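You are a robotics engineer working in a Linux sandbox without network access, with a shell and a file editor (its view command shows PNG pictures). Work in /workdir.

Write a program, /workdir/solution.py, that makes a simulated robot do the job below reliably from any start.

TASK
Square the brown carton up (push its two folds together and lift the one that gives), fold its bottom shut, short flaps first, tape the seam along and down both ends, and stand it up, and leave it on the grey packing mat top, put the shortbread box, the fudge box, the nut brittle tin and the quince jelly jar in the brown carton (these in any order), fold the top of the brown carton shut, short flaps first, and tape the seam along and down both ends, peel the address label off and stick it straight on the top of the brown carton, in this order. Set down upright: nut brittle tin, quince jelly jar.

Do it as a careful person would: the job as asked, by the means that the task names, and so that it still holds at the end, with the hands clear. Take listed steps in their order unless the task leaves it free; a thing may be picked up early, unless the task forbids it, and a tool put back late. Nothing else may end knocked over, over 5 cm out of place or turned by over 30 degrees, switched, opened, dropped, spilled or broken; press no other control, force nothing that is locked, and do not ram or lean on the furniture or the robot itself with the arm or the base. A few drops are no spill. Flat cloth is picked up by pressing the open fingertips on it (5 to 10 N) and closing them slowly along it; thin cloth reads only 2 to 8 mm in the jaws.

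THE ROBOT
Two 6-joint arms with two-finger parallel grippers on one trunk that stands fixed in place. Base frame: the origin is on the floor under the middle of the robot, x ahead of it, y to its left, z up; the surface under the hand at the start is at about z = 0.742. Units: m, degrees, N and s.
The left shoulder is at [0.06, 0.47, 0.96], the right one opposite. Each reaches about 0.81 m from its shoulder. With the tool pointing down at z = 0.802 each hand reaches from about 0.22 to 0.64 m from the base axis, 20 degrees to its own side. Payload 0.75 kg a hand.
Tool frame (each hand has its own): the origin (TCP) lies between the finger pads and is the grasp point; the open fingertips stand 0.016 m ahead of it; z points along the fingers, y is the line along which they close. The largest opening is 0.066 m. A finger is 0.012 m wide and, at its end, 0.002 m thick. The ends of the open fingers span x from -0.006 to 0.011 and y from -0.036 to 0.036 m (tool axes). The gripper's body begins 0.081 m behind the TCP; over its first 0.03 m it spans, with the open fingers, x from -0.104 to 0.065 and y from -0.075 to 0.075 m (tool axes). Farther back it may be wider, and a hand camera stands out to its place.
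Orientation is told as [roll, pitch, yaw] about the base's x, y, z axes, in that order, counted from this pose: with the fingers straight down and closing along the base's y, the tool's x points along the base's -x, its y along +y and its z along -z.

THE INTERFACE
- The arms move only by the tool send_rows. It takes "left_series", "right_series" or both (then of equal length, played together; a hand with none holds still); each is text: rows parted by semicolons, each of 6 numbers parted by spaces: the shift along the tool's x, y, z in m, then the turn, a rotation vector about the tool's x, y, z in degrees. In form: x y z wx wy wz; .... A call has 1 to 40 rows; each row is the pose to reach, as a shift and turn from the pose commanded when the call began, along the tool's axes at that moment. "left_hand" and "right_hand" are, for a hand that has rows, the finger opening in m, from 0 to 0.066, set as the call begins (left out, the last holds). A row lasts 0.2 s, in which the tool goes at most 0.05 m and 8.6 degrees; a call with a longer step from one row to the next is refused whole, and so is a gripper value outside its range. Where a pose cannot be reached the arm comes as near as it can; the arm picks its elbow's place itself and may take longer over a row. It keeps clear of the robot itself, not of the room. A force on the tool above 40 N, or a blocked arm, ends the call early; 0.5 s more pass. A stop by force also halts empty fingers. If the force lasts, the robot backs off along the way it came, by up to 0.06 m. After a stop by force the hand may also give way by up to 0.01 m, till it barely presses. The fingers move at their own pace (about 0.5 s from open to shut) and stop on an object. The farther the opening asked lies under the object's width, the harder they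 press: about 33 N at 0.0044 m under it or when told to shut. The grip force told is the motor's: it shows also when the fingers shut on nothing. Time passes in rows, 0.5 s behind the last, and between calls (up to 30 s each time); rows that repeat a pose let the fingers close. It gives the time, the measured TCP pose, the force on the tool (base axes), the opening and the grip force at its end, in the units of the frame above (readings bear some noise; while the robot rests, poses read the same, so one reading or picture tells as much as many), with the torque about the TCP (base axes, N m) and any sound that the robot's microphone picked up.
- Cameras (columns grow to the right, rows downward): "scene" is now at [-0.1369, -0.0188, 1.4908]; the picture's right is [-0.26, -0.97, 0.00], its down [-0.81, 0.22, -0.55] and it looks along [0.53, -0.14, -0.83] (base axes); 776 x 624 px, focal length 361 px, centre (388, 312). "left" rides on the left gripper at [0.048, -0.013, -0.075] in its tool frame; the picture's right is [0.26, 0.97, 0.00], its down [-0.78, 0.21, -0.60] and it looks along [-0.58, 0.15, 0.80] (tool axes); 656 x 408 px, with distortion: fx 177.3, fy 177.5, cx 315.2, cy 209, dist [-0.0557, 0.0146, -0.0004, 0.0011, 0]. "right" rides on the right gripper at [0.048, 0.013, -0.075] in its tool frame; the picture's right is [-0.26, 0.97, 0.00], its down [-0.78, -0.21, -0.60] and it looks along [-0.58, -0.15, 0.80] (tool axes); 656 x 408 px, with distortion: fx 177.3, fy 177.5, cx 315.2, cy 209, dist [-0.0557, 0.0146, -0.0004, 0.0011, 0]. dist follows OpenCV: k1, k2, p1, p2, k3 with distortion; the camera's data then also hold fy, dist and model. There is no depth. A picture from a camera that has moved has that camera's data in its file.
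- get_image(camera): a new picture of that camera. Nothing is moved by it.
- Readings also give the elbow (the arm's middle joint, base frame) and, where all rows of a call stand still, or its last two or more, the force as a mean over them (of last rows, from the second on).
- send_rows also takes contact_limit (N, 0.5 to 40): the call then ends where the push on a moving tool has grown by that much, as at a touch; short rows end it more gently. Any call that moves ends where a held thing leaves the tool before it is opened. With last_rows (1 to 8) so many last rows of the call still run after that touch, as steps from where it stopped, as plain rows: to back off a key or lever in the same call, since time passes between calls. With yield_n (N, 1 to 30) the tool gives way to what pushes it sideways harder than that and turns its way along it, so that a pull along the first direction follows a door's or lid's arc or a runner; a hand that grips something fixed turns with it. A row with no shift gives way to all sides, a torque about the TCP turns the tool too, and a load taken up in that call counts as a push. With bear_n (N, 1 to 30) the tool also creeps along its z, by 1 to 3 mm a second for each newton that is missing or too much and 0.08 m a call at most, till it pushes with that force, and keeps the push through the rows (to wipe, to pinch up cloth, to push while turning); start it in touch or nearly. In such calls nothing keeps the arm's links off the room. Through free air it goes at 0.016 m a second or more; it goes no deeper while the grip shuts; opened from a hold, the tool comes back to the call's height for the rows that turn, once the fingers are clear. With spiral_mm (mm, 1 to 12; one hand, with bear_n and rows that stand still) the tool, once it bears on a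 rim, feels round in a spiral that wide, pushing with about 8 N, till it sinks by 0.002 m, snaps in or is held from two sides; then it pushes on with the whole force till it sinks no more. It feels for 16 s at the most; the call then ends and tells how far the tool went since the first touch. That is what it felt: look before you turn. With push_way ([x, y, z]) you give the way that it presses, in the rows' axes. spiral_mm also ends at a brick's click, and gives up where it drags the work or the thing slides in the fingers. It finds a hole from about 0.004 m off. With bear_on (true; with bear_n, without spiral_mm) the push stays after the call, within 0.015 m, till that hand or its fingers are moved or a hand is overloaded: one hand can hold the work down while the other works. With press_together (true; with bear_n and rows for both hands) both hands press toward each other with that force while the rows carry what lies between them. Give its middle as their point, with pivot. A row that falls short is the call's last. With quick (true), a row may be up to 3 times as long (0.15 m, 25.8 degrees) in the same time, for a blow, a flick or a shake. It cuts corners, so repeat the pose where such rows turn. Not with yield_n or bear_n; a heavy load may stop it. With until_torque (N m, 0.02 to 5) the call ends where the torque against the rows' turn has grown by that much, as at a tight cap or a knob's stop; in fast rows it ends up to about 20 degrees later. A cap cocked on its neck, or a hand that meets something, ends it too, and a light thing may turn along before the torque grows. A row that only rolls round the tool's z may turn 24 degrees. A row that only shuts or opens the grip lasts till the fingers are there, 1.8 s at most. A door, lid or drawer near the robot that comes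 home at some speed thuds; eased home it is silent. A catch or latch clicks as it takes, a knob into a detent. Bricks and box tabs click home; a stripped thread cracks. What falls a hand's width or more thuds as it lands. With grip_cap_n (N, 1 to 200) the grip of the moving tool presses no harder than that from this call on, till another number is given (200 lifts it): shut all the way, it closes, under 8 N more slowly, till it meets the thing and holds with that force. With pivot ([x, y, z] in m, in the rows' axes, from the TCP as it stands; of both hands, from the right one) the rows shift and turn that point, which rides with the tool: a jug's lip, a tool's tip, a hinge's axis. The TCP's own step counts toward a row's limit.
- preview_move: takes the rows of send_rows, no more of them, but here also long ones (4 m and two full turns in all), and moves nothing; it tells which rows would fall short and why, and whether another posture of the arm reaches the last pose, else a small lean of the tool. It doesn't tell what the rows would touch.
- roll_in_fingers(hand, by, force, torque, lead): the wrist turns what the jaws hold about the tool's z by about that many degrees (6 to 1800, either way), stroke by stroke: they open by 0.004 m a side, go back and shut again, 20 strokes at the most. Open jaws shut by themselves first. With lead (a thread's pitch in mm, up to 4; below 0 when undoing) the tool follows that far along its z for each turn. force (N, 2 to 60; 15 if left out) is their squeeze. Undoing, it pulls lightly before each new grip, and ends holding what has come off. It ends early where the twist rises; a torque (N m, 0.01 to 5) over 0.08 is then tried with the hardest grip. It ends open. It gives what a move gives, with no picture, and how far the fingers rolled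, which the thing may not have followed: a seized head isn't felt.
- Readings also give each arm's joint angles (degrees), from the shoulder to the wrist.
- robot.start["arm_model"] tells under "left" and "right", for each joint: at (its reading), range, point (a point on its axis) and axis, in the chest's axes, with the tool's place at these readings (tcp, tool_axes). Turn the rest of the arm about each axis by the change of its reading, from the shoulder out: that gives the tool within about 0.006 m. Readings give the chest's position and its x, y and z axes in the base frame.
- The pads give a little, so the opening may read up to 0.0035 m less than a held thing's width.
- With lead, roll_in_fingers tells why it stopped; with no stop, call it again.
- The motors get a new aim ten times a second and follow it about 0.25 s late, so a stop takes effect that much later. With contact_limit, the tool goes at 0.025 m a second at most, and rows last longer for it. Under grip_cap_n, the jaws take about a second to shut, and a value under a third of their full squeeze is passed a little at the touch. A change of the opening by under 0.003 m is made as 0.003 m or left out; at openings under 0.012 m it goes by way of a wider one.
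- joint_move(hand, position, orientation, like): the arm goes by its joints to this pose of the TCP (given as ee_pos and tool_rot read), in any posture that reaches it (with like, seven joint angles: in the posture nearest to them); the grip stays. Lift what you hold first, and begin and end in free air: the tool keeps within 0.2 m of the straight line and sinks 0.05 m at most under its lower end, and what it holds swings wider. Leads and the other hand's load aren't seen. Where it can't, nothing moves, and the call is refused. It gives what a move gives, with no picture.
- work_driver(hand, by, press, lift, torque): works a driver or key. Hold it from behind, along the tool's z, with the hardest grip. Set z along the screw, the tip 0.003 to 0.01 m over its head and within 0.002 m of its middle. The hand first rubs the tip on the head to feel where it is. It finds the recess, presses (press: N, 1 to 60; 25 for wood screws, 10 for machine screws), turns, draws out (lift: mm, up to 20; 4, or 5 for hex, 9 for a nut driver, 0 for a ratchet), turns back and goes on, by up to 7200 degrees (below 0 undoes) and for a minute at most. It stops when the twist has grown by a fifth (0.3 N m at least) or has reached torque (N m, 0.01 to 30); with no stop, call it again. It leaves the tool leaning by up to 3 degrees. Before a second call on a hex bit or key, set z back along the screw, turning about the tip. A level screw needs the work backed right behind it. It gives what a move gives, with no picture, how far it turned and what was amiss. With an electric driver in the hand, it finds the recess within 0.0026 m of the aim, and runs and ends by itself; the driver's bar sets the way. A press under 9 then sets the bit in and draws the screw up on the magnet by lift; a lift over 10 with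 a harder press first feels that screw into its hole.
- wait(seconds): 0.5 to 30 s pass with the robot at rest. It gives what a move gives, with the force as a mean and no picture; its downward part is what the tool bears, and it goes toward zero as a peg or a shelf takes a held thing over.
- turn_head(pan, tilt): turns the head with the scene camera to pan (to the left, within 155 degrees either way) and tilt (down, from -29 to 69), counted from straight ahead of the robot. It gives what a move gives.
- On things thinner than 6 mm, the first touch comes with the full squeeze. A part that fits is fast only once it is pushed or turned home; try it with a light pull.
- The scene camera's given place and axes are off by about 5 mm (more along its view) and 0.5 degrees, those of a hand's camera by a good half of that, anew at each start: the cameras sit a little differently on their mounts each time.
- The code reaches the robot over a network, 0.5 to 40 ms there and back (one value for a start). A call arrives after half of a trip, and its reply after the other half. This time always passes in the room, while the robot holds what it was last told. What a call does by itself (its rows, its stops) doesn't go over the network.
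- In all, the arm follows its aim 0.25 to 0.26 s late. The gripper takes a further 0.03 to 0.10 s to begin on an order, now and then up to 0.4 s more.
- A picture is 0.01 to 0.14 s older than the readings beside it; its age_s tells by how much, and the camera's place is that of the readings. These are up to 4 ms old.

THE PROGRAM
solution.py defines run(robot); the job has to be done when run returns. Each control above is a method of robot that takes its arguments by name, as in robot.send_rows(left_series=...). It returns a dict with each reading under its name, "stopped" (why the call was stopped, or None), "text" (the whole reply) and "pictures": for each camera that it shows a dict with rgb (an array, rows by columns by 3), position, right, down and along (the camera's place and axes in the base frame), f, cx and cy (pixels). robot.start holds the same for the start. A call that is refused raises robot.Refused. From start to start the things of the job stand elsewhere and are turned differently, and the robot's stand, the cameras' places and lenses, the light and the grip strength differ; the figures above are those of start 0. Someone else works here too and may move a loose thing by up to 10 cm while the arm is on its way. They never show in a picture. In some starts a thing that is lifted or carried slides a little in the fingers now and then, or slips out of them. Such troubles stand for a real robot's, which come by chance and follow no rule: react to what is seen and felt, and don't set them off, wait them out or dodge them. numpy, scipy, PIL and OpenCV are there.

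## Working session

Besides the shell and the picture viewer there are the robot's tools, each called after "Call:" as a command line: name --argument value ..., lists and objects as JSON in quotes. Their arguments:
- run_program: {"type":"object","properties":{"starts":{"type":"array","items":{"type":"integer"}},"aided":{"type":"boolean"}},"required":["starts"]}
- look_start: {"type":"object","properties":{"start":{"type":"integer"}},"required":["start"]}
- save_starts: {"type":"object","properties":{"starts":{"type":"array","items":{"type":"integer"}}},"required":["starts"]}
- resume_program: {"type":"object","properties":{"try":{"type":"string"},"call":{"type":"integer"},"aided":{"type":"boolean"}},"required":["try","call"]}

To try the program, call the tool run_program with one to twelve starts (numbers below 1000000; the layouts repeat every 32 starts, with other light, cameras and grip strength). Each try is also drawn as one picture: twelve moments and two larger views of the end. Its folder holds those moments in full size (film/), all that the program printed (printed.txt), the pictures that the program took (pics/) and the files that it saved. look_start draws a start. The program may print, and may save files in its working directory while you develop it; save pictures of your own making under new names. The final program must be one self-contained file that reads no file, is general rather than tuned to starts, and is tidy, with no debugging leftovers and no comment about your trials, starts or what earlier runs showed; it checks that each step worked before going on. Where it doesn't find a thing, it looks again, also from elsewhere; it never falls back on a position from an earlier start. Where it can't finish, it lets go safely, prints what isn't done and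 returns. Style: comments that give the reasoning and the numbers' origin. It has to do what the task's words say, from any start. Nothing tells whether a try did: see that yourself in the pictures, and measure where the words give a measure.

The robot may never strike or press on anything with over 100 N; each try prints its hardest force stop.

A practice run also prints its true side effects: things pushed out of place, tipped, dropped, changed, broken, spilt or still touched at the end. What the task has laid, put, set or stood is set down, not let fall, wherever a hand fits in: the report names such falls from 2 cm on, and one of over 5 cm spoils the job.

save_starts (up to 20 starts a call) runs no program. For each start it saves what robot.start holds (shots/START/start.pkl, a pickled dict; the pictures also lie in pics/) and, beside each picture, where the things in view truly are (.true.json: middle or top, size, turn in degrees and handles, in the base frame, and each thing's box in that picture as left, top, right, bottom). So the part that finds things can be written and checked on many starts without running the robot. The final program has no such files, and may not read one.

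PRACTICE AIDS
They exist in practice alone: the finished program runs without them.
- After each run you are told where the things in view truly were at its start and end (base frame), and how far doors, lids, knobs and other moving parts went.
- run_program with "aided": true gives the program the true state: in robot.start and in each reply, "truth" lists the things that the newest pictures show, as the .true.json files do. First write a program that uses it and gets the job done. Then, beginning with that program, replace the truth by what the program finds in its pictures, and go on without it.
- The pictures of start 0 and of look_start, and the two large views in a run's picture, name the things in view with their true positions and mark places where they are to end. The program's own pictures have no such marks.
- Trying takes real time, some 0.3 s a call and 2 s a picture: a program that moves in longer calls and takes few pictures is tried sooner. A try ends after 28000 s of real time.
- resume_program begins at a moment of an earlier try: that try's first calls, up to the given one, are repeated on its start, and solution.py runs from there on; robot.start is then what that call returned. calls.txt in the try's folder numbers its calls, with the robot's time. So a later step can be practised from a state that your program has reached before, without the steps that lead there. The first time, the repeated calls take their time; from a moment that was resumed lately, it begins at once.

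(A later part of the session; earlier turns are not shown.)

```bash
cd /workdir; cat dev/main.py; cat dev/dbgrun.py; cat mk fk lg
```

```text
# ---------------------------------------------------------------- the job
# Each stage starts from what was last seen, so it can simply be run again after a mishap.
# The places and turns that are tried first are those where both wrists have the most room.

def survey(b):
    if b.mat is None:
        calibrate(b)
    b.carton = lying(*b.mat[:2], -90, 2)
    b.expected = see_carton(b, *[b.carton.moved(*b.mat[:2], yaw) for yaw in (-115, -65)])
    see_things(b, *SIZES)
    for name in SIZES:
        whereabouts(b, name)
    b.gun_home = b.things["tape gun"]


def clear_the_mat(b):
    """Goods before or behind the mat would be in the way, and out of reach behind the standing carton."""
    for name in GOODS:
        if whereabouts(b, name).foot[1] < b.mat[1] + 0.2:
            move_aside(b, b.things[name])


def on_its_flaps(b):
    return places(b, on_end(0, 0, -105, 50), 0.45, -0.14, (-105, -115, -95))


def open_up(b):
    def plan_standing_up(trial):
        return plan_carry(supposing(trial, opened(trial.carton)), on_its_flaps(b)[0], [2], ["right"])

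    for _ in range(4):
        if b.carton.skew > 30:
            return
        place = best_place(b, [b.carton] + places(b, b.carton, 0.48, -0.13, (-102, -110, -93, -118)), plan_opening, plan_standing_up)
        if place.is_near(b.carton, 0.015, 5):
            open_flat(b)
        else:
            drag_flat(b, place)
    if b.carton.skew < 30:
        raise Stuck("the carton stays flat")


def stand_on_flaps(b):
    if not b.carton.upright:
        place = best_place(b, [place.but(skew=b.carton.skew) for place in on_its_flaps(b)], plan_squaring, lambda trial: plan_carry(b, trial.carton, [2]))
        carry(b, place, plan_carry(b, place, [2]))
    if not b.carton.upright:
        raise Stuck("the carton does not stand")


def square_up(b):
    if b.carton.skew < 80:
        slide(b, best_place(b, [b.carton] + places(b, b.carton, 0.45, -0.14, (-110, -120, -100)), plan_squaring))
        push_folds(b)
    if b.carton.skew < 80:
        raise Stuck("the carton is not square")


def short_flaps(b):
    if b.carton.flaps[[1, 3]].min() < 50:
        slide(b, best_place(b, [b.carton] + places(b, b.carton, 0.46, -0.1, (-90, -100, -80)), plan_short_folds))
        fold_short_flaps(b)
    if b.carton.flaps[[1, 3]].min() < 50:
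        raise Stuck("a short flap still stands open")


def long_flaps_and_tape(b):
    ready_gun(b)
    if b.carton.flaps[[0, 2]].min() < 75:
        yaws = (-30, -38, -22) if b.packed else (-20, -28, -12)
        slide(b, best_place(b, [b.carton] + places(b, b.carton, 0.45, -0.11, yaws), plan_long_folds, lambda trial: plan_taping(supposing(trial, trial.carton.folded(90, 0, 1, 2, 3)))), (0, 2))
        helping = fold_long_flaps(b)
    else:
        helping = hold_shut(b, plan_hold(b))
    tape_seam(b, helping); snap(b, 'taped', 'scene'); peer(b)
    if b.carton.flaps[[0, 2]].min() < 75:
        raise Stuck("the tape does not hold the flaps")


def turn_over(b):
    if b.carton.upright and b.carton.flaps[0] > 45:
        steer(b, best_place(b, [b.carton] + places(b, b.carton, 0.45, -0.11, (-12, -5, -20)), plan_tumble, lambda trial: plan_steering(b, trial.carton)))
        tumble(b)
    if not b.carton.upright:
        if b.carton.flaps[0] > 45:
            b.carton = b.expected = b.carton.from_other_end()
        flaps = [i for i in range(4) if b.carton.wall(i)[2][2] > -0.5]
        standing = b.carton.but(R=turn(90 * np.cross(b.carton.R[:, 2], EZ)) @ b.carton.R).grounded()
        place = best_place(b, places(b, standing, 0.45, -0.13, (-20, -30, -10)), lambda trial: plan_carry(b, trial.carton, flaps),
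                           lambda trial: plan_spreading(trial, (1, 3)))
        carry(b, place, plan_carry(b, place, flaps))
    if not b.carton.upright or b.carton.flaps[0] > 45:
        raise Stuck("the carton does not stand on its bottom")


def spread_flaps(b):
    for flaps in ((1, 3), (0, 2)):
        if b.carton.flaps[list(flaps)].max() > -30:
            slide(b, best_place(b, [b.carton] + places(b, b.carton, 0.45, -0.13, (-20, -30, -10)), lambda trial: plan_spreading(trial, flaps)))
            spread(b, flaps)


def pack(b):
    if not b.packed:
        slide(b, b.carton.moved(b.mat[0] - 0.01, np.clip(-0.25, b.mat[1] - 0.095, b.mat[1] + 0.095), -15))
    see_things(b, *[name for name in GOODS if name not in b.packed])
    for _ in range(4 * len(GOODS)):
        if len(b.packed) == len(GOODS):
            snap(b, 'packed', 'scene')
            return
        pack_one(b)
    raise Stuck("the goods do not get into the carton")


def on_mat(b, carton):
    return (np.abs((np.array([carton.corner(i) for i in range(4)]) - (*b.mat[:2], 0)) @ rz(b.mat[2]))[:, :2] < MAT_HALF - BOARD).all()


def label(b):
    options = [b.carton] + places(b, b.carton, b.mat[0], -0.13, (-25, -15, -35))
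    steer(b, best_place(b, [place for place in options if on_mat(b, place)], plan_labelling, lambda trial: plan_steering(b, trial.carton)))
    plans = plan_labelling(b)
    peel_label(b, plans["peel"])
    stick_label(b, plans); snap(b, 'labelled', 'scene')


def tidy_up(b):
    see_things(b, "tape gun")
    gun = whereabouts(b, "tape gun")
    if np.linalg.norm(gun.foot - b.gun_home.foot) > 0.015 or abs(wrap(gun.yaw - b.gun_home.yaw)) > 10:
        shift_gun(b, b.gun_home)
    park(b, *HANDS)


STAGES = (("find everything", survey), ("make room", clear_the_mat), ("open the carton", open_up),
          ("stand it bottom up", stand_on_flaps), ("square it", square_up),
          ("fold the bottom's short flaps", short_flaps), ("shut and tape the bottom", long_flaps_and_tape),
          ("stand it on its bottom", turn_over), ("open its top", spread_flaps), ("pack the goods", pack),
          ("fold the top's short flaps", short_flaps), ("shut and tape the top", long_flaps_and_tape),
          ("stick the label on", label), ("put the tape gun back", tidy_up))


def recover(b):
    withdraw(b)
    if b.carton:
        b.expected = see_carton(b, b.expected or b.carton)
        see_things(b, *[name for name in SIZES if name not in b.packed])


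def work_at(b, what, stage):
    """Up to four goes at a stage, each after a fresh look at everything; whether one of them worked."""
    for go in range(4):
        try:
            if go:
                recover(b)
            stage(b)
            return True
        except (Stuck, b.robot.Refused) as trouble:
            print("Could not %s: %s." % (what, trouble)); log('STUCK', b.robot.n, what, str(trouble)[:150]); snap(b, 'stuck', 'scene')
    return False


def run(robot):
    b = Body(robot)
    for done, (what, stage) in enumerate(STAGES):
        if not work_at(b, what, stage):
            print("Not done: %s." % ", ".join(what for what, _ in STAGES[done:]))
            try:
                withdraw(b)
            except (Stuck, robot.Refused) as trouble:
                print("The arms stay where they are: %s." % trouble)
            return
    print("The carton is packed, taped and labelled.")


_best_place = best_place
def best_place(b, options, *planners):
    def quiet(planner):
        def f(trial):
            PLANNING[0] += 1
            try: return planner(trial)
            finally: PLANNING[0] -= 1
        return f
    t = time.time(); r = _best_place(b, options, *[quiet(p) for p in planners])
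    if time.time() - t > 10: log('slow planning %.0f' % (time.time() - t))
    return r
if FAKE:
    def calibrate(b): b.mat = vec(*true_mat()[:2], 0); park(b, *HANDS)
    def see_carton(b, *others):
        if not b.gun_home:
            i = static()['brown carton inside']; b.carton = lying(*(vec(*i['top']) + rz(i['yaw']) @ vec(0.075, 0.045, 0))[:2], i['yaw'], 2); log(brief(b.carton))
        return b.carton
    def see_things(b, *names):
        for k in names:
            if k not in b.things: b.things[k] = true_thing(k)
    def recheck(b, hand, thing): return thing
    def see_hold(b, hold): return hold
def mark(b, k):
    b.wait(0.5); log('=== MARK', k, STAGES[k][0] if k < len(STAGES) else 'end', 'call', call_no(), 't %.0f' % b.now['time_s'], 'real %.0f' % (time.time() - T0))
    pickle.dump(dict(t=b.now['time_s'], p=b.now['left_ee_pos'] + b.now['right_ee_pos'], n=call_no(), k=k, last=freeze(LAST[0]), body=freeze({n: v for n, v in vars(b).items() if n not in ('robot', 'now')})), open('mark_%d.pkl' % k, 'wb'))
def run(robot):
    b = Body(Spy(robot)); first = 0
    if b.now['time_s'] > 0.5 or os.environ.get('MARK'):
        def cost(f):
            m = pickle.load(open(f, 'rb'))
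            return abs(m['t'] - b.now['time_s']) / 3 + 200 * np.abs(vec(*m['p']) - vec(*b.now['left_ee_pos'], *b.now['right_ee_pos'])).max() if 'body' in m else 1e9
        f = os.environ.get('MARK') or min(sorted(glob.glob('/workdir/runs/*_start%d/mark_*.pkl' % start_no()))[::-1], key=cost); m = pickle.load(open(f, 'rb'))
        vars(b).update(thaw(m['body'])); OFFSET[0] = m['n']; LAST[0] = thaw(m['last']); first = m['k']; log('resumed', f, cost(f))
        if FAKE:
            for h in HANDS: robot.cmd[h] = b.arm[h].command; robot.q[h] = b.arm[h].q
            b.wait(1)
    for k in range(first, min(UNTIL, len(STAGES))):
        try:
            if not work_at(b, *STAGES[k]): log('GAVE UP'); return
        except Exception: log('CRASH', traceback.format_exc()); raise
        mark(b, k + 1)
#!/bin/bash
# ./mk [last stage] [extra dev files]: dev build
cd /workdir/dev; u=${1:-99}; shift; (cat base.py carton.py see.py find.py thing.py dbg.py steps.py pack.py main.py; echo "UNTIL = $u"; cat dbgrun.py; for x in "$@"; do cat $x.py; done) > ../solution.py; python3 -m py_compile ../solution.py
#!/bin/bash
cd /workdir; (if [ $# = 0 ]; then seq 0 31; else echo "$@" | tr ' ' '\n'; fi) | xargs -P 2 -I{} sh -c 'OMP_NUM_THREADS=1 python3 dev/fake.py {} > tmp/fake/{}.txt 2>&1'
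for n in ${@:-$(seq 0 31)}; do echo "$n: $(grep -v 'FAST JOINT' tmp/fake/$n.txt | uniq | tr '\n' ' ' | cut -c1-420) | mv $(grep -c '^move' tmp/fake/$n/log.txt) carry $(grep -c carry_the tmp/fake/$n/log.txt) drag $(grep -c drag_the tmp/fake/$n/log.txt) low: $(grep -E '^. .* room (-[0-9]+|0|1|2) ' tmp/fake/$n/log.txt | awk '{printf "%s:%s ", $2, $4}') $(grep slow tmp/fake/$n/log.txt | tr '\n' ' ')"; done
#!/bin/bash
# ./lg start [from-pattern] [lines] [cols]: the newest run's log of a start
cd /workdir; r=$(ls -d runs/*_start$1 | tail -1); echo "== $r"; sed -n "/${2:-.}/,\$p" $r/log.txt | head -${3:-60} | sed -E 's/([^0-9])0\./\1./g; s/\[ +/[/g; s/ +\]/]/g; s/ +/ /g' | cut -c1-${4:-190}
```

```bash
cd /workdir; sed -n 420,781p dev/steps.py
```

```text
            return ([raised(away, 0.06), away, at(first, 0.012)] + [at(angle) for angle in np.linspace(first, 134, 11)]
                    + [at(75, 0.005), raised(backed(at(75), 0.05), 0.03)])
        others = [other_hand(*[pose[:2] for pose in plans["left"].route[-4:]])] if plans else []
        plans[hand] = b.choose(hand, fold_a_short_flap, product((30, 40), (0, 12, -12), (180, 0)), [carton.folded(135, 1, 3), *others], enough=8)
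    return plans


def fold_short_flaps(b):
    route = take_positions(b, plan_short_folds(b), b.carton.folded(75, 1, 3))
    b.move_both(route[1:3], {hand: 0.04 for hand in HANDS}); show(b, 'beside')
    b.move_both(route[3:9], step=0.008); show(b, 'half')
    b.move_both(route[9:-2], step=0.008); show(b, 'over')
    b.wait(3)
    b.move_both(route[-2:], step=0.02)
    finish(b)


def plan_long_fold(b, hand, also=()):
    carton = b.carton
    i = carton.side_of((0, 2), hand)
    first = carton.flaps[i]

    def fold_a_long_flap(turned, tilt, roll):
        def at(angle, out=0.0):
            R = aim(heading(-carton.wall(i)[2]) + turned, np.interp(angle, (-55, 0), (tilt + 17, tilt)), roll)
            return on_flap(carton, i, angle, R, out)
        away = backed(at(first, 0.012), 0.04)
        return ([raised(away, 0.06), away, at(first, 0.012)] + [at(angle) for angle in np.linspace(first, 90, 9)]
                + [at(60, 0.005), raised(backed(at(60), 0.05), 0.03)])
    return b.choose(hand, fold_a_long_flap, product((0, 20, -20, 40, -40), (55, 45), (180, 0)), [carton.folded(90, 0, 1, 2, 3), *also], enough=15)


def plan_hold(b, also=()):
    """The left hand presses both long flaps down near the robot's end, a finger either side of the seam.

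    Later it makes way for the tape gun and presses on the lid's left edge instead.
    """
    top, seam = b.carton.lid()

    def hold_both_flaps(turned, tilt, roll):
        astride, beside = aim(heading(seam) + 180 - turned, tilt, roll), aim(heading(seam) + 120, 55, roll)
        stops = ((astride, 0.06, 0, 0.09, 0), (astride, 0.06, 0, 0.05, 0), (astride, 0.06, 0, 0.02, 6), (astride, 0.06, 0, 0, 17),
                 (astride, 0.06, 0, 0.03, 0), (astride, 0.06, 0.09, 0.06, 0),
                 (beside, 0, 0.09, 0.05, 0), (beside, 0, 0.055, 0.02, 0), (beside, 0, 0.055, 0, 0), (beside, 0, 0.055, 0, 14))
        return [pushing(put(top + s * seam + left * np.cross(seam, EZ) + z * EZ, R, fingertip()), -force * EZ) for R, s, left, z, force in stops]
    return b.choose("left", hold_both_flaps, product((35, 45, 55), (50, 42, 35), (180, 0)), [b.carton.folded(90, 0, 1, 2, 3), *also], enough=8)


def hold_shut(b, plan):
    """Gives the rest of the hand's route."""
    b.begin("left", plan)
    b.move("left", plan.route[1], jaws=0.066)
    b.settle("left")
    b.move("left", *plan.route[2:4], step=0.008); show(b, 'holding')
    return plan.route[4:]


def plan_long_folds(b):
    """Short flaps that stand above level jam the long ones, so the open right hand is wedged in
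    between them, holding both down with its fingers' flanks until the left long flap has caught them.
    """
    carton = b.carton
    inward = -carton.wall(carton.side_of((0, 2), "right"))[2]

    def hold_both_short_flaps(tilt, roll):
        low = put(carton.centre - 0.03 * inward + (HINGE[1] - 0.024) * EZ, aim(heading(inward), tilt, roll), fingertip())
        return [raised(low, 0.14), raised(low, 0.06), low]

    left = plan_long_fold(b, "left")
    right = plan_long_fold(b, "right", [other_hand(left.route[11][:2])])
    plans = {"left": left, "right": right, "hold": plan_hold(b, [other_hand(right.route[-3][:2])])}
    if carton.flaps[[0, 2]].max() < 25:
        plans["wedge"] = b.choose("right", hold_both_short_flaps, product((18, 10, 0), (0, 180)), [carton, other_hand(*[pose[:2] for pose in left.route[6:10]])])
    return plans


def fold_long_flaps(b):
    """Ends with the left hand holding them shut, and gives the rest of its route."""
    plans = plan_long_folds(b)
    left, right, wedge = plans["left"].route, plans["right"].route, plans.get("wedge")
    take_positions(b, {"left": plans["left"], "right": wedge or plans["right"]}, b.carton.folded(45, 0, 2).folded(85, 1, 3))
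    b.move("left", *left[1:3], jaws=0.0)
    if wedge:
        b.move("right", wedge.route[1], jaws=0.066)
        b.settle("right")
        b.move("right", wedge.route[2], step=0.006); show(b, 'wedge')
    b.move("left", *left[3:10], step=0.008); show(b, 'left')
    if wedge:
        b.move("right", wedge.route[0], jaws=0.04)
    b.move("left", *left[10:12], step=0.008); show(b, 'left')
    b.begin("right", plans["right"])
    b.move("right", *right[1:3], jaws=0.0)
    b.move("right", *right[3:12], step=0.008); show(b, 'right')
    b.move("left", *left[-2:], step=0.02)
    b.carton = b.carton.folded(90, 0, 1, 2, 3)
    rest = hold_shut(b, plans["hold"])
    b.move("right", *right[-2:], step=0.02)
    park(b, "right")
    see_carton(b)
    return rest


# ---------------------------------------------------------------- taping

GUN_HOLD = (GUN_GRIP, aim(0, -17, 180))  # the tool in the gun's frame


def handle_grip(gun, roll):
    return placed(gun.frame(), (GUN_GRIP, aim(0, 0, roll)))


def grip_handle(b, roll):
    above = raised(handle_grip(whereabouts(b, "tape gun"), roll), 0.11)
    b.jump("right", *above, like=solve_joints("right", *above))
    b.move("right", raised(above, -0.03), jaws=0.066)
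    gun = b.things["tape gun"] = recheck(b, "right", b.things["tape gun"])
    b.move("right", raised(handle_grip(gun, roll), 0.04), jaws=0.045)
    b.settle("right")
    b.move("right", handle_grip(gun, roll), step=0.015)
    b.settle("right")
    b.grip("right", 0.0); show(b, 'grip')
    if not 0.017 < b.opening("right") < 0.028 and not FAKE:
        raise Stuck("the right hand missed the tape gun's handle")
    return gun


def let_go_of_gun(b, gun):
    b.holding = False
    b.grip("right", 0.045)
    b.shift("right", 0.1 * EZ)
    b.things["tape gun"] = gun


def shift_gun(b, to):
    """Slide and turn the gun on the table."""
    gun = grip_handle(b, 0)
    b.move("right", *[handle_grip(gun.at(*at), 0) for at in np.linspace((*gun.foot[:2], gun.yaw), (*to.foot[:2], gun.yaw + wrap(to.yaw - gun.yaw)), 5)], step=0.01)
    let_go_of_gun(b, to)


def ready_gun(b):
    """The roll has to lie on the camera's side of the hand; the wrist reaches that only with the gun near and turned to the left."""
    gun = whereabouts(b, "tape gun")
    handy = heading(handle_grip(gun, 0)[0] - SHOULDER["right"]) + 24
    if wrap(handy - gun.yaw) > 3 or gun.foot[0] > 0.55:
        shift_gun(b, gun.at(min(gun.foot[0], 0.54), gun.foot[1], max(handy, wrap(gun.yaw))))
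        park(b, "right")


def gun_swing(gun):
    """The hand's way up from the table: the heavy roll stays behind and comes to hang under the fingers."""
    p, R = handle_grip(gun, 180)
    return [(p + 0.2 * sin(a) * EZ + 0.1 * (1 - cos(a)) * flat(gun.yaw), R) for a in range(0, 91, 15)]


# With the fingers pointing up, the gun swings back until its roll rests on a finger, which is a hold that repeats.
GUN_POSTURES = np.array([(-25, 10, 70, 0, 90, 80), (-25, 10, 85, 0, 40, 0), (-25, 10, 90, 0, -15, 0), (-25, 10, 90, 0, -85, 0), (-10, 10, 90, 0, -35, 0)], float)


def take_gun(b):
    gun = grip_handle(b, 180)
    del b.things["tape gun"]
    b.holding = True
    b.move("right", *gun_swing(gun), step=0.02)
    b.shift("right", 0.08 * EZ)
    for q in GUN_POSTURES:
        b.by_joints("right", q)
    return gun


def lay_gun(b, gun):
    for q in GUN_POSTURES[2::-1]:
        b.by_joints("right", q)
    route = gun_swing(gun)[-2::-1]
    b.jump("right", *raised(route[0], 0.06), like=solve_joints("right", *route[-1]))
    b.move("right", *route, step=0.015); show(b, 'gun down')
    let_go_of_gun(b, gun)
    park(b, "right")


def tape_stations(last_rake):
    """The roller's way up the far wall, along the seam toward the robot and down the near wall, in six parts.

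    Each station is (along the seam, above the lid, rake, push along the seam, push upward). The tape
    takes from about 6 N on. The rakes keep the roll, the blade and the hand off the carton.
    """
    edge, r = LONG / 2 + BOARD, ROLLER_RADIUS
    wall = edge + r
    return ([(-wall - 0.04, 0.05, 105, 0, 0), (-wall - 0.012, -0.05, 118, 0, 0)],
            [(-wall, -0.05, 118, 4, 1)] + [(-wall, z, 118, 8, 2) for z in (-0.05, -0.035, -0.02, -0.005)]
            + [(-wall - 0.004, 0.004, 116, 0, 0), (-edge - 0.006, r + 0.006, 105, 0, 0), (-edge + 0.008, r + 0.006, 62, 0, 0)],
            [(-edge + 0.008, r, 62, 0.5, -6)] + [(s, r, 62, 1, -10) for s in np.linspace(-edge + 0.008, -0.03, 4)],
            [(s, r, np.interp(s, (-0.03, 0.1), (62, 40)), 1, -10) for s in (0, 0.03, 0.06, 0.085, edge - 0.006)],
            [(edge, r + 0.004, last_rake, 0, 0), (wall + 0.008, r + 0.004, last_rake, 0, 0), (wall + 0.006, -0.006, last_rake, 0, 0),
             (wall, -0.006, last_rake, -4, 0), (wall, -0.008, last_rake, -8, 0)] + [(wall, z, last_rake, -8, -2) for z in (-0.02, -0.035, -0.05)],
            [(wall + 0.01, -0.05, last_rake + 6, 0, 0), (edge + 0.05, 0, 45, 0, 0), (edge + 0.06, 0.07, 45, 0, 0)])


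def gun_at(carton, hold, s, z, rake, along, up):
    """The hand's pose for a station; `rake` is how far the handle is raised from the way of travel."""
    top, seam = carton.lid()
    force = along * seam + up * EZ
    x, y = -seam * cos(rake) - EZ * sin(rake), EZ * cos(rake) - seam * sin(rake)
    p, R = put(top + s * seam + z * EZ, np.column_stack([x, y, np.cross(x, y)]), ROLLER)
    across = R @ unit(np.cross(ROLLER - GUN_GRIP, EZ))
    give = np.interp(force @ across, (-7, -4, 4, 7), (-0.014, -0.004, 0.004, 0.014))  # the handle rocks between the narrow fingers
    return pushing(placed((p + give * across, R), hold), force, relative(hold, (ROLLER, np.eye(3)))[0])


def see_hold(b, hold):
    """The gun's hold as it would be with nothing pushing on it."""
    view = look(b, "right")
    view.pose = relative(b.pose("right"), view.pose)
    (p, R), match = find_hold(view, hold)
    note('hold', b, view, (p, R), match)
    if match < 0.5:
        raise Stuck("the tape gun is not in the hand as it should be")
    return p, R @ rz(heading(R[0]))


def plan_taping(b):
    def tape_the_seam(last_rake):
        return [gun_at(b.carton, GUN_HOLD, *station) for part in tape_stations(last_rake) for station in part]
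    return {"right": b.choose("right", tape_the_seam, product((36, 29, 22)), [b.carton], enough=4)}


def tape_seam(b, helping):
    """One strip over the shut end. The left hand holds it, and goes on along `helping` once half the strip is stuck."""
    carton, plan = b.carton, plan_taping(b)["right"]
    parts = tape_stations(*plan.option)
    gun = take_gun(b)
    try:
        hold = see_hold(b, GUN_HOLD)
        b.jump("right", *gun_at(carton, hold, *parts[0][0])[:2], like=plan.posture)

        def roll(stations):
            # The gun shifts in the fingers with every push, so the hand's camera keeps track of it.
            nonlocal hold
            for station in stations:
                b.move("right", gun_at(carton, hold, *station), step=0.006 if any(station[3:]) else 0.012, swing=4)
                hold = see_hold(b, hold); note('station', b, carton, hold, station)

        roll(parts[0] + parts[1] + parts[2])
        b.move("left", helping[0], step=0.01)
        b.move("left", helping[1])
        roll(parts[3])
        # The light carton would slide from the push on its near wall.
        b.move("left", *helping[2:4], jaws=0.0)
        b.move("left", *helping[4:], step=0.005); show(b, 'pressed')
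        roll(parts[4])
        b.move("right", *[gun_at(carton, hold, *station) for station in parts[5]])
        b.shift("right", 0.12 * np.cross(EZ, carton.lid()[1]))  # this tears the tape off at the blade
        b.move("left", helping[3], helping[2])
    except Stuck:
        if b.opening("right") > 0.015:
            b.shift("right", 0.08 * EZ)
            lay_gun(b, gun)
        raise
    lay_gun(b, gun)
    b.carton, b.expected = carton.folded(45, 0, 2), carton
    finish(b)


# ---------------------------------------------------------------- turning the carton over

def plan_steering(b, target):
    """The squared carton slides to `target` caged at two opposite corners between the open fingers."""
    carton, plans = b.carton, {}
    way = [(pose.centre, pose.R) for pose in (carton, target)]
    first = max(range(4), key=lambda i: unit(carton.corner(i) - carton.centre) @ flat(105))
    for hand, i in (("left", first), ("right", first + 2)):
        inward, diagonal = carton.yaw + 45 + 90 * i, unit(carton.centre - carton.corner(i))

        def steer_the_carton(tilt, turned):
            R = aim(inward + turned, tilt)
            beside, on = (relative(way[0], put(carton.corner(i) + depth * flat(inward) + 0.01 * EZ, R, fingertip())) for depth in (-0.015, 0.02))
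            return ([raised(placed(way[0], beside), 0.14), placed(way[0], beside), placed(way[0], on)]
                    + [pushing(placed(frame, on), 4 * frame[1] @ carton.R.T @ diagonal) for frame in way]
                    + [placed(way[1], beside), raised(placed(way[1], beside), 0.14)])
        plans[hand] = b.choose(hand, steer_the_carton, product((50, 60, 40, 70), (0, 10, -10)), [carton, target])
    return plans


def steer(b, target):
    if b.carton.is_near(target, 0.008, 3):
        return
    route = take_positions(b, plan_steering(b, target), target)
    b.move_both(route[1:2], {hand: 0.05 for hand in HANDS})
    b.move_both(route[2:-2], step=0.007, swing=2); show(b, 'steered')
    b.move_both(route[-2:-1], step=0.01)
    b.move_both(route[-1:])
    finish(b)


def tumbled(carton):
    """The carton a quarter turn on, its shut end away from the robot."""
    across = carton.wall(carton.side_of((0, 2), "left"))[2]
    return carton.but(R=turn(90 * across) @ carton.R).grounded()


def plan_tumble(b):
    """Both hands' fingertips clamp the long walls and roll the carton over."""
    carton, end, plans = b.carton, tumbled(b.carton), {}
    across = carton.wall(carton.side_of((0, 2), "left"))[2]
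    near = np.cross(EZ, across)
    way = [(pose.centre, pose.R) for pose in (carton, *turning(carton, end, 0.012), end)]
    for hand, out in (("left", across), ("right", -across)):
        # Fingertips hold on a wall only while they lie about level, so they lean 12 degrees at most.
        def roll_the_carton(lean, phase, roll):
            side = EZ * cos(phase) + near * sin(phase)
            R = tool(-out * cos(lean) - side * sin(lean), np.cross(out, side), out) @ rz(roll)
            middle = carton.centre + 0.005 * EZ + 0.02 * near + out * (SHORT / 2 + BOARD)
            beside, on = (relative(way[0], put(middle + out * gap, R, fingertip())) for gap in (0.02, 0.001))
            return ([raised(placed(way[0], beside), 0.13), placed(way[0], beside), placed(way[0], on)]
                    + [pushing(placed(frame, on), -8 * frame[1] @ carton.R.T @ out) for frame in way]
                    + [placed(way[-1], beside), raised(placed(way[-1], beside), 0.13)])
        plans[hand] = b.choose(hand, roll_the_carton, product((12, 4), (45, 65, 25, 90), (0, 180)))
    return plans


def tumble(b):
    route = take_positions(b, plan_tumble(b), tumbled(b.carton))
    b.move_both(route[1:2], {hand: 0.04 for hand in HANDS})
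    b.settle(*HANDS)
    b.move_both(route[2:4], step=0.006); show(b, 'clamped')
    b.move_both(route[4:-3], step=0.012, swing=4); show(b, 'over')
    b.move_both(route[-3:-2], step=0.004); show(b, 'down')
    b.move_both(route[-2:-1], step=0.008)
    b.move_both(route[-1:])
    finish(b)


def plan_spreading(b, flaps):
    """Two facing flaps are bent outward at once, so that the light carton does not tip. From 98 degrees they return to 54."""
    carton, plans = b.carton, {}
    for hand in HANDS:
        i = carton.side_of(flaps, hand)
        first = carton.flaps[i]

        def spread_a_flap(tilt, turned, roll):
            R = aim(heading(carton.flap(i)[0] - SHOULDER[hand]) + turned, tilt, roll)

            def at(angle, gap=0.0):
                hinge, way, normal = carton.flap(i, angle)
                lever = np.interp(-angle, (0, 45, 90), (0.064, 0.05, 0.044))
                torque = 0 if gap else (0.007, 0.005)[i % 2] * (first - angle)  # N m a degree, as felt
                return pushing(put(hinge + way * lever - normal * (0.005 + gap), R, fingertip()), normal * torque / lever)
            return ([raised(at(first, 0.02), 0.06), at(first, 0.02)] + [at(angle) for angle in np.linspace(first, -98, 7)]
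                    + [at(angle, 0.005) for angle in (-70, -45)] + [raised(at(-45, 0.005), 0.1)])
        others = [other_hand(*[pose[:2] for pose in plans["left"].route[1:3]])] if plans else []
        plans[hand] = b.choose(hand, spread_a_flap, product((15, 25, 35), (0, 40, -40), (0, 180, 90, -90)), [carton.folded(-98, *flaps), *others])
    return plans


def spread(b, flaps):
    route = take_positions(b, plan_spreading(b, flaps), b.carton.folded(-54, *flaps))
    b.move_both(route[1:2], {hand: 0.0 for hand in HANDS})
    b.settle(*HANDS)
    b.move_both(route[2:-3], step=0.008); show(b, 'out')
    b.wait(1)
    b.move_both(route[-3:], step=0.015)
    finish(b)
```

```bash
cd /workdir; cat dev/dbg.py; cat dev/find.py; cat tmp/D.py
```

```text
import time, pickle, os, glob, json, traceback
np.set_printoptions(precision=4, suppress=True, linewidth=200)
_log = open('log.txt', 'w', buffering=1)
def log(*a): print(*[(np.round(x, 4) if isinstance(x, (np.ndarray, float)) else x) for x in a], file=_log)
def why(hand, poses, obstacles, q):
    poses = [p[:2] for p in poses]
    poses = poses[:1] + [pose for a, b in zip(poses, poses[1:]) for pose in between(a, b, steps_between(a, b, 0.05, 12))]; L = []
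    for k, pose in enumerate(poses):
        n = solve_joints(hand, *pose, q)
        m = np.minimum(n - JOINT_LOW, JOINT_HIGH - n); L += [(m.min(), 'q%d' % (m.argmin() + 1), k), (35 - np.abs(n - q).max(), 'step', k), (abs(n[4]) - 4 if n[4] * q[4] > 0 else -2.5, 'singular', k)]; q = n
        for j, o in enumerate((table, *obstacles)):
            d = o(outline(*pose)); L += [(1000 * d.min(), 'obst%d pt%s' % (j, GRIPPER[d.argmin()].round(2)), k), (1000 * (o((pose[0] - pose[1][:, 2] * 0.2)[None])[0] - 0.06), 'wrist obst%d' % j, k)]
    L += [(1000 * finger_room(poses, 0.06, [o]), 'finger ' + o.name, 0) for o in obstacles if isinstance(o, Thing)]
    v = min(L); return '<- %s at %d/%d' % (v[1], v[2], len(poses))
QUIET = {'transfer'}; TRUTH = {'n': 0}; FAKE = bool(os.environ.get('FAKE')); PLANNING = [0]; OFFSET = [0]; SPY = []; T0 = time.time()
def call_no(): return OFFSET[0] + SPY[0].n
def ints(v): return '[' + ' '.join('%.0f' % (x + 1e-3) for x in np.ravel(v)) + ']'
def brief(c): return 'c%s yaw%.0f zt%.0f sk%.0f f%s' % (ints(1000 * c.centre), c.yaw, math.degrees(math.acos(np.clip(c.R[2, 2], -1, 1))), c.skew, ints(c.flaps))
def off(b): return np.r_[b.mat[:2] - true_mat()[:2], 0]
def keep(kind, b, view, *data):
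    os.makedirs('views', exist_ok=True)
    pickle.dump(dict(kind=kind, png=cv2.imencode('.png', np.uint8(view.rgb[:, :, ::-1]))[1], free=np.packbits(view.free > 0), pose=view.pose, focal=view.focal, middle=view.middle,
                     mat=b.mat, off=off(b), data=freeze(data), truth={k: v for k, v in TRUTH.items() if k == 'n' or v['n'] == TRUTH['n']}, carton=freeze(b.carton)),
                open('views/%04d_%s.pkl' % (call_no(), kind), 'wb'))
def true_thing(k):
    x = TRUTH.get({'tape gun': 'red tape gun'}.get(k, k))
    if k == 'label feeder': x = TRUTH.get('address label'); return x and Feeder(k, *(vec(*x['centre']) + .026 * flat(x['yaw'] + 90))[:2], x['yaw'] + 90)
    if k == 'tape gun': return x and Gun(k, *(vec(*x['centre']) + rz(x['yaw']) @ vec(.0375, .009, 0))[:2], x['yaw'])
    return x and Thing(k, *x['centre'][:2], x['yaw'])
def terr(b, t):
    x = true_thing(t.name); return 'err%s' % ints(np.r_[1000 * (t.foot - x.foot - off(b))[:2], 0 if len(t.yaws()) == 1 else wrap(t.yaw - x.yaw, 180)]) if x else ''
def note(*a):
    k = a[0]
    if k == 'choose':
        if a[2] not in QUIET and not PLANNING[0]: log(a[1][0], a[2], 'room %.0f' % a[3][0], a[3][1] and [x for x in a[3][1] if not isinstance(x, Thing)], None if a[3][2] is None else ints(a[3][2]), why(a[1], a[4](*a[3][1]), a[5], a[3][2]) if a[3][2] is not None and a[3][0] < 3 else '')
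    elif k == 'calibration': log('mat', a[2], 'scene', a[3], 'kept', len(a[5]), 'of', len(a[1][3]), *['\n%s %s' % (h, a[4][h].round(3)) for h in HANDS])
    elif k == 'glide': print(a[1][2], end=' ', file=_log)
    elif k == 'jump':
        if a[2] > 1 or a[4] < 0.01: log('jump', a[1], a[2], '%.3f %.3f' % a[3:])
    elif k in ('shot', 'adjust'): pass
    elif k == 'place': log('PLACE', 'room %.0f' % a[4][0], a[4][1] and 'nr %d %s' % (a[3].index(a[4][1]), brief(a[4][1])))
    elif k == 'carton':
        b, view, guesses, c, shown = a[1:]; t = true_box() if len(TRUTH) > 1 else None; e = ''
        if t: t = like(t, c); e = 'err%s f%s' % (ints(np.r_[1000 * (c.centre - t.centre - off(b)), turn_between(t.R, c.R) @ t.R[2], c.skew - t.skew]), ints((c.flaps - t.flaps)[:4]))
        log('#%d SEE' % call_no(), brief(c), 'shown %.2f' % shown, e); keep(k, b, view, guesses, c, shown, t)
    elif k in ('thing', 'recheck'):
        b, view, t, score = a[1:]; log('#%d' % call_no(), k, t.name, ints(np.r_[1000 * t.foot[:2], t.yaw]), 'score %.2f' % score, terr(b, t)); keep(k + '_' + t.name[:3], b, view, t, score)
    elif k == 'hold':
        b, view, hold, match = a[1:]; HOLD[:] = hold, match, true_hold(b, hold); keep(k, b, view, *HOLD)
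    elif k == 'station':
        b, c, hold, st = a[1:]; top, seam = c.lid(); o = []
        for h in HOLD[0], HOLD[2]:
            if h:
                g = placed(b.pose('right'), relative(h, (np.zeros(3), np.eye(3)))); r = g[0] + g[1] @ ROLLER - top
                o += [ints([1000 * r @ seam, 1000 * r @ np.cross(seam, EZ), 1000 * r[2], math.degrees(math.atan2(-g[1][2, 0], -g[1][:, 0] @ seam)), math.degrees(g[1][2, 2])])]
        log('#%d st' % call_no(), ints(vec(*st) * (1000, 1000, 1, 1, 1)), *o, 'm%.2f' % HOLD[1], 'F' + ints(b.force('right')), ' '.join(HEARD)); HEARD.clear()
    else: log(*a)
HOLD = [None, 0, None]; HEARD = []
def true_hold(b, hold):
    g = TRUTH.get('red tape gun')
    if not g or g['n'] != TRUTH['n']: return None
    prior = placed(b.pose('right'), relative(hold, (np.zeros(3), np.eye(3)))); c, h = vec(*g['centre']) + off(b), vec(*g['handles'][0]) + off(b)
    def res(w):
        R = turn(w) @ prior[1]
        return np.r_[1000 * (R @ vec(0.0938, 0.0169, 0) - (c - h)), wrap(heading(R[:, 0]) - g['yaw']) * math.hypot(*R[:2, 0]), math.degrees(math.acos(np.clip(R[2, 2], -1, 1))) - g['tilt'], 0.05 * w]
    R = turn(least_squares(res, np.zeros(3)).x) @ prior[1]
    return relative((c + R @ vec(0.0375, 0.009, 0), R), b.pose('right'))
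class Spy:
    def __init__(s, r): s.r = r; s.start = r.start; s.Refused = r.Refused; s.n = 0; s.note(r.start); SPY.append(s)
    def note(s, rep):
        t = rep.get('truth') or []
        if isinstance(t, dict): t = t['things']
        for x in t: TRUTH[x['name']] = dict(x, n=s.n)
        TRUTH['n'] = s.n
    def __getattr__(s, name):
        def f(**k):
            rep = getattr(s.r, name)(**k); s.n += 1; s.note(rep)
            if rep.get('stopped'): log('STOP', call_no(), rep['stopped'][:110])
            for l in rep['text'].split('\n'):
                if l.startswith('heard: ') and ('rip' in l or 'snap' in l): HEARD.append(l[7:])
                elif l and l != 'taken' and 'joints allow' not in l and 'stops so far' not in l and not l.startswith(('stopped in', 'time_s', 'left_', 'right_', 'chest', 'head pan')): log('TEXT', call_no(), l[:160])
            return rep
        return f
def snap(b, name, *cams):
    for cam in () if FAKE or b.mat is None else cams: keep(name + '_' + cam, b, look(b, cam))
    if HEARD: log('heard', *HEARD); HEARD.clear()
SIDES = ('front', 'right', 'back', 'left'); LAST = [None]
def true_box(T=None):
    """carton frame: x A->B, y front->back, z toward the BOTTOM end"""
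    T = T or TRUTH; n = T['n']; pts = []; skew = LAST[0].skew if LAST[0] else 2.0; flaps = LAST[0].flaps.copy() if LAST[0] else np.zeros(8)
    fresh = {k: x for k, x in T.items() if k != 'n' and x['n'] == n}
    for i, s in enumerate(SIDES):
        x = fresh.get('brown carton %s wall' % s)
        if x: skew = 180 - x['now'] if s == 'back' else x['now']
    m = Carton((0, 0, 0), np.eye(3), skew)
    for i, s in enumerate(SIDES):
        x = fresh.get('brown carton %s wall' % s if i else 'brown carton')
        if x: pts.append((m.wall(i)[0] + 0.002 * m.wall(i)[2], x['centre']))
        for j, e in ((i, 'bottom'), (i + 4, 'top')):
            x = fresh.get('brown carton %s %s flap' % (s, e))
            if x:
                flaps[j] = x['now']; h, d, _ = m.flap(j, x['now']); pts += [(h, x['pivot']), (h + d * 0.0375, x['centre']), (h + m.wall(i)[1] * (0.1 if j > 3 else -0.1), vec(*x['pivot']) + 0.1 * vec(*x['axis']))]
    if len(pts) < 3: return LAST[0]
    a, c = (np.array(v, float) for v in zip(*pts)); R = Rotation.align_vectors(c - c.mean(0), a - a.mean(0))[0].as_matrix()
    LAST[0] = Carton(c.mean(0) - R @ a.mean(0), R, skew, flaps); return LAST[0]
def flipped(c):
    return Carton(c.centre, c.R @ rx(180), 180 - c.skew, c.flaps[[6, 5, 4, 7, 2, 1, 0, 3]])
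def half_turned(c):
    return Carton(c.centre, c.R @ rz(180), c.skew, c.flaps[[2, 3, 0, 1, 6, 7, 4, 5]])
def like(c, prior):
    return max((c, flipped(c), half_turned(c), half_turned(flipped(c))), key=lambda k: np.trace(k.R.T @ prior.R))
def show(b, tag='', thing=None):
    if FAKE: return
    o = []; c = true_box() if len(TRUTH) > 1 else None
    if c and not thing: o.append(brief(like(c, b.carton)))
    x = TRUTH.get(getattr(thing, 'name', thing))
    if x and x['n'] == TRUTH['n']: o.append('%s y%.0f t%s' % (ints(1000 * vec(*x['centre'])), x['yaw'], x.get('tilt')))
    log('#%d' % call_no(), tag, *o, '|', *['%s e%s F%s w%.0f' % (h[0], ints(b.lag(h) * 1000), ints(b.force(h)), 1000 * b.opening(h)) for h in HANDS if np.linalg.norm(b.goal(h)[0] - PARK[h][0]) > 0.02])
def start_no():
    return int(os.environ.get('FAKE') or os.getcwd().split('start')[-1].split('_')[0])
_static = {}
def static():
    if not _static: _static.update({t['name']: t for f in sorted(glob.glob('/workdir/shots/%d/pics/*.true.json' % (start_no() % 32))) for t in json.load(open(f))['things']})
    return _static
def true_mat(): return vec(*static()['grey packing mat top']['top'])
def freeze(v):
    if isinstance(v, (Carton, Thing, Arm)): return ('@', type(v).__name__, dict(vars(v)))
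    if isinstance(v, dict): return {k: freeze(x) for k, x in v.items()}
    if isinstance(v, (list, tuple)): return type(v)(freeze(x) for x in v)
    return v
def thaw(v):
    if isinstance(v, tuple) and len(v) == 3 and isinstance(v[0], str) and v[0] == '@': o = object.__new__(globals()[v[1]]); vars(o).update(v[2]); return o
    if isinstance(v, dict): return {k: thaw(x) for k, x in v.items()}
    if isinstance(v, (list, tuple)): return type(v)(thaw(x) for x in v)
    return v
def peer(b):
    """dev: look at the far wall with a hand"""
    if FAKE: return
    top, t = b.carton.lid(); point = top - 0.114 * t - 0.03 * EZ
    for hand in ('right', 'left'):
        def look_at_it(side, rise, far, az, tilt, roll):
            R = aim(heading(point - SHOULDER[hand]) + az, tilt, roll)
            return [put(point + far * (flat(heading(-t) + side) * cos(rise) + EZ * sin(rise)), R, CAMERA_AT[hand])]
        def sees(o):
            p, R = look_at_it(*o)[0]; d = unit(R.T @ (point - p) - CAMERA_AT[hand]); return d @ CAMERA_ALONG[hand] > cos(35) and d[0] < -0.6 and p[2] > 0.86
        try: plan = b.choose(hand, look_at_it, filter(sees, product((0, 25, -25, 50, -50), (45, 55), (0.19, 0.23), (0, 45, -45, 90, -90), (10, 30, 50), range(-150, 180, 30))), [b.carton], enough=8, least=3)
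        except Stuck: continue
        b.begin(hand, plan); b.grip(hand, 0.066); snap(b, 'far', hand); park(b, hand); return


# ---------------------------------------------------------------- finding things

# A block's twelve edges: the two axes whose faces meet there, the signs of these faces, the edge's own axis.
BLOCK_EDGES = np.array([(a, b, sa, sb, 3 - a - b) for a, b in ((0, 1), (0, 2), (1, 2)) for sa in (1, -1) for sb in (1, -1)])


def seen_edges(blocks, eye, ridges=False):
    """Points on the blocks' unhidden outlines, and the piece of edge that each stands for."""
    middles, axes, halves = blocks
    local = np.einsum("bi,bij->bj", eye - middles, axes)
    a, b, sa, sb, c = BLOCK_EDGES.T
    first, second = local[:, a] * sa > halves[:, a], local[:, b] * sb > halves[:, b]
    block, edge = np.nonzero((first | second if ridges else first ^ second) & (halves[:, c] > BOARD))
    arms = (axes * halves[:, None]).transpose(0, 2, 1)
    run = arms[block, c[edge]]
    points = middles[block] + arms[block, a[edge]] * sa[edge, None] + arms[block, b[edge]] * sb[edge, None]
    points = (points[:, None] + np.linspace(-0.9, 0.9, 10)[:, None] * run[:, None]).reshape(-1, 3)
    rays = (points - eye) @ axes
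    near, far = ((sign * np.sign(rays) * (halves[:, None] - 0.0002) - local[:, None]) / (rays + 1e-12) for sign in (-1, 1))
    seen = ~(near.max(axis=2) < np.minimum(far.min(axis=2), 1)).any(axis=0)
    return points[seen], np.repeat(run / 5, 10, axis=0)[seen]


class Edges:
    """Where the picture's colour steps, and in which direction: as a doubled angle, so that either sign counts."""

    def __init__(self, view):
        self.view = view
        r, g, b = np.moveaxis(np.log(blur(view.rgb, 0.6) + 20), 2, 0)
        # Card and wood differ more in hue than in brightness, and hue is grainier.
        dy, dx = np.gradient(np.array([g, blur(2.5 * (r - g), 0.7), blur(1.5 * (b - g), 0.7)]), axis=(1, 2))
        size = np.sqrt((dx ** 2 + dy ** 2).sum(axis=0))
        field = np.dstack([(dx ** 2 - dy ** 2).sum(axis=0), (2 * dx * dy).sum(axis=0)]) / ((size + 1e-6) * (size + 0.1))[..., None]
        # Taking off the local mean leaves nothing of the wood's grain.
        self.fine, self.coarse = ((blur(field, sigma) - blur(field, 5)) * view.free[..., None] for sigma in (0.5, 1.8))

    def along(self, points, pieces, coarse=False):
        """The length (pixels) of these pieces of edge, weighted by how clearly each shows."""
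        pixels = self.view.project(points)
        u, v = np.moveaxis(self.view.project(points + pieces) - pixels, -1, 0)
        field = sample(self.coarse if coarse else self.fine, pixels)
        return ((field[..., 0] * (v * v - u * u) - 2 * field[..., 1] * u * v) / (np.hypot(u, v) + 1e-6)).sum(axis=-1)

    def length(self, points, pieces):
        """The length (pixels) of as much of these pieces as is in view."""
        pixels = self.view.project(points)
        return np.linalg.norm(self.view.project(points + pieces) - pixels, axis=1) @ sample(self.view.free, pixels).clip(0.3)


def card_evidence(view, mat):
    """1 where something warm covers the mat, -1 on all that is grey or cool, 0 on what may be wood."""
    on_mat = np.zeros(view.free.shape, np.uint8)
    cv2.fillConvexPoly(on_mat, cv2.convexHull(np.int32(view.project(mat_edges(*mat)[0]).round())), 1)
    on_mat = cv2.erode(on_mat, np.ones((3, 3), np.uint8)) > 0
    warm = warmth(view, 0.7)
    evidence = ((warm - np.percentile(warm[on_mat & (view.free > 0)], 6) - 0.35) / 0.15).clip(-1, 1)
    return np.where(on_mat, evidence, np.minimum(evidence, 0))


def find_carton(view, mat, guesses, reach=0.1, turns=range(-30, 31, 6), skews=(0, -14, 14)):
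    """From guesses at how the carton stands and is folded: the best fit, and the share of its edges that show."""
    edges, eye = Edges(view), view.pose[0]
    stencil = Stencil(view, card_evidence(view, mat), guesses[0].centre, 0.4)

    def score(carton, guess, coarse=True):
        # A flap seen edge on shows little of its angle, so it costs a little to stray from the guess.
        blocks = carton.boards()
        return (edges.along(*seen_edges(blocks, eye), coarse) * (2.2 if coarse else 1) + 0.06 * stencil.cover(vertices(*blocks))
                - 0.3 * np.abs(carton.flaps - guess.flaps).sum())

    def varied(carton, by):
        return carton.but(centre=carton.centre + (*by[:2], 0), R=rz(by[2]) @ carton.R, skew=abs(carton.skew + by[3]),
                          flaps=carton.flaps + (*by[4:], 0, 0, 0, 0)).grounded()

    def refined(carton, guess, steps, finest, coarse=True):
        return varied(carton, climb(lambda by: score(varied(carton, by), guess, coarse), np.zeros(8), steps, finest)[1])

    grid = np.arange(-reach, reach + 0.001, 0.007)
    shifts = np.array([(x, y, 0) for x in grid for y in grid if math.hypot(x, y) <= reach])
    fits = []
    for guess in guesses:
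        peaks = []
        # Until an end is shut, the walls may lean otherwise than guessed.
        loose = guess.flaps[[0, 4]].max() < 60
        for turned, skewed in product(turns, [by for by in skews if by == 0 or loose and 15 < guess.skew + by < 110]):
            points, pieces = seen_edges(varied(guess, vec(0, 0, turned, skewed, 0, 0, 0, 0)).boards(), eye)
            scores = edges.along(points[::2] + shifts[:, None], pieces[::2], True)
            for _ in range(3):
                best = shifts[scores.argmax()]
                peaks.append(varied(guess, vec(*best[:2], turned, skewed, 0, 0, 0, 0)))
                scores[np.linalg.norm(shifts - best, axis=1) < 0.02] = -np.inf
        for carton in [guess] + sorted(peaks, key=lambda peak: -score(peak, guess))[:3]:
            carton = refined(carton, guess, (0.004, 0.004, 2, 4, 0, 0, 0, 0), 0.5)
            for i in range(4 * guess.upright):
                carton = max((carton.folded(carton.flaps[i] + by, i) for by in range(-48, 49, 6)), key=lambda option: score(option, guess))
            fits.append((refined(carton, guess, (0.004, 0.004, 2, 4, *[5 * guess.upright] * 4), 0.5), guess))
    carton, guess = max(fits, key=lambda fit: score(*fit) - 150 * np.linalg.norm(fit[0].centre - fit[1].centre))
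    carton = refined(carton, guess, (0.002, 0.002, 1, 2, *[3 * guess.upright] * 4), 0.2, False)
    outlines = seen_edges(carton.boards(), eye)
    return carton, edges.along(*outlines) / edges.length(*outlines)


def circle(pose, radius, count=36):
    """Points round a circle in a frame's x-y plane, and the piece of edge that each stands for."""
    ring = np.array([flat(angle) for angle in np.arange(count) * 360 / count])
    return pose[0] + radius * ring @ pose[1].T, 2 * math.pi * radius / count * np.cross(EZ, ring) @ pose[1].T


def tints(view, mat):
    """Redness, blueness, brightness and what parts brown (above 0) from yellow.

    They are logarithms, counted from the mat's grey so as to be free of the light and the camera.
    """
    logs = np.log(blur(view.rgb, 0.8) + 8)
    spots = vec(*mat[:2], MAT) + np.array([(x, y, 0) for x in np.linspace(-0.145, 0.145, 30) for y in np.linspace(-0.205, 0.205, 40)])
    pixels = view.project(spots)
    found = sample(logs, pixels)[sample(view.free, pixels) > 0.99]
    warm = found[:, 0] - found[:, 2]
    r, g, b = np.moveaxis(logs - np.median(found[warm < np.percentile(warm, 6) + 0.15], axis=0), 2, 0)
    return r - g, b - g, g, r - g + 0.4 * (b - g)
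"""load the dev build at a fake mark: D.py N K code"""
import sys,os,pickle
N,K=int(sys.argv[1]),sys.argv[2]; os.environ['FAKE']=str(N); os.makedirs('/tmp/d',exist_ok=True); os.chdir('/tmp/d')
exec(open('/workdir/solution.py').read()); _log=sys.stdout
m=pickle.load(open(K if '/' in K else '/workdir/tmp/fake/%d/mark_%s.pkl'%(N,K),'rb')); b=object.__new__(Body); vars(b).update(thaw(m['body']))
def attempt(f,*a):
    try: return f(*a)
    except Stuck as e: print(e)
exec(sys.argv[3])
```

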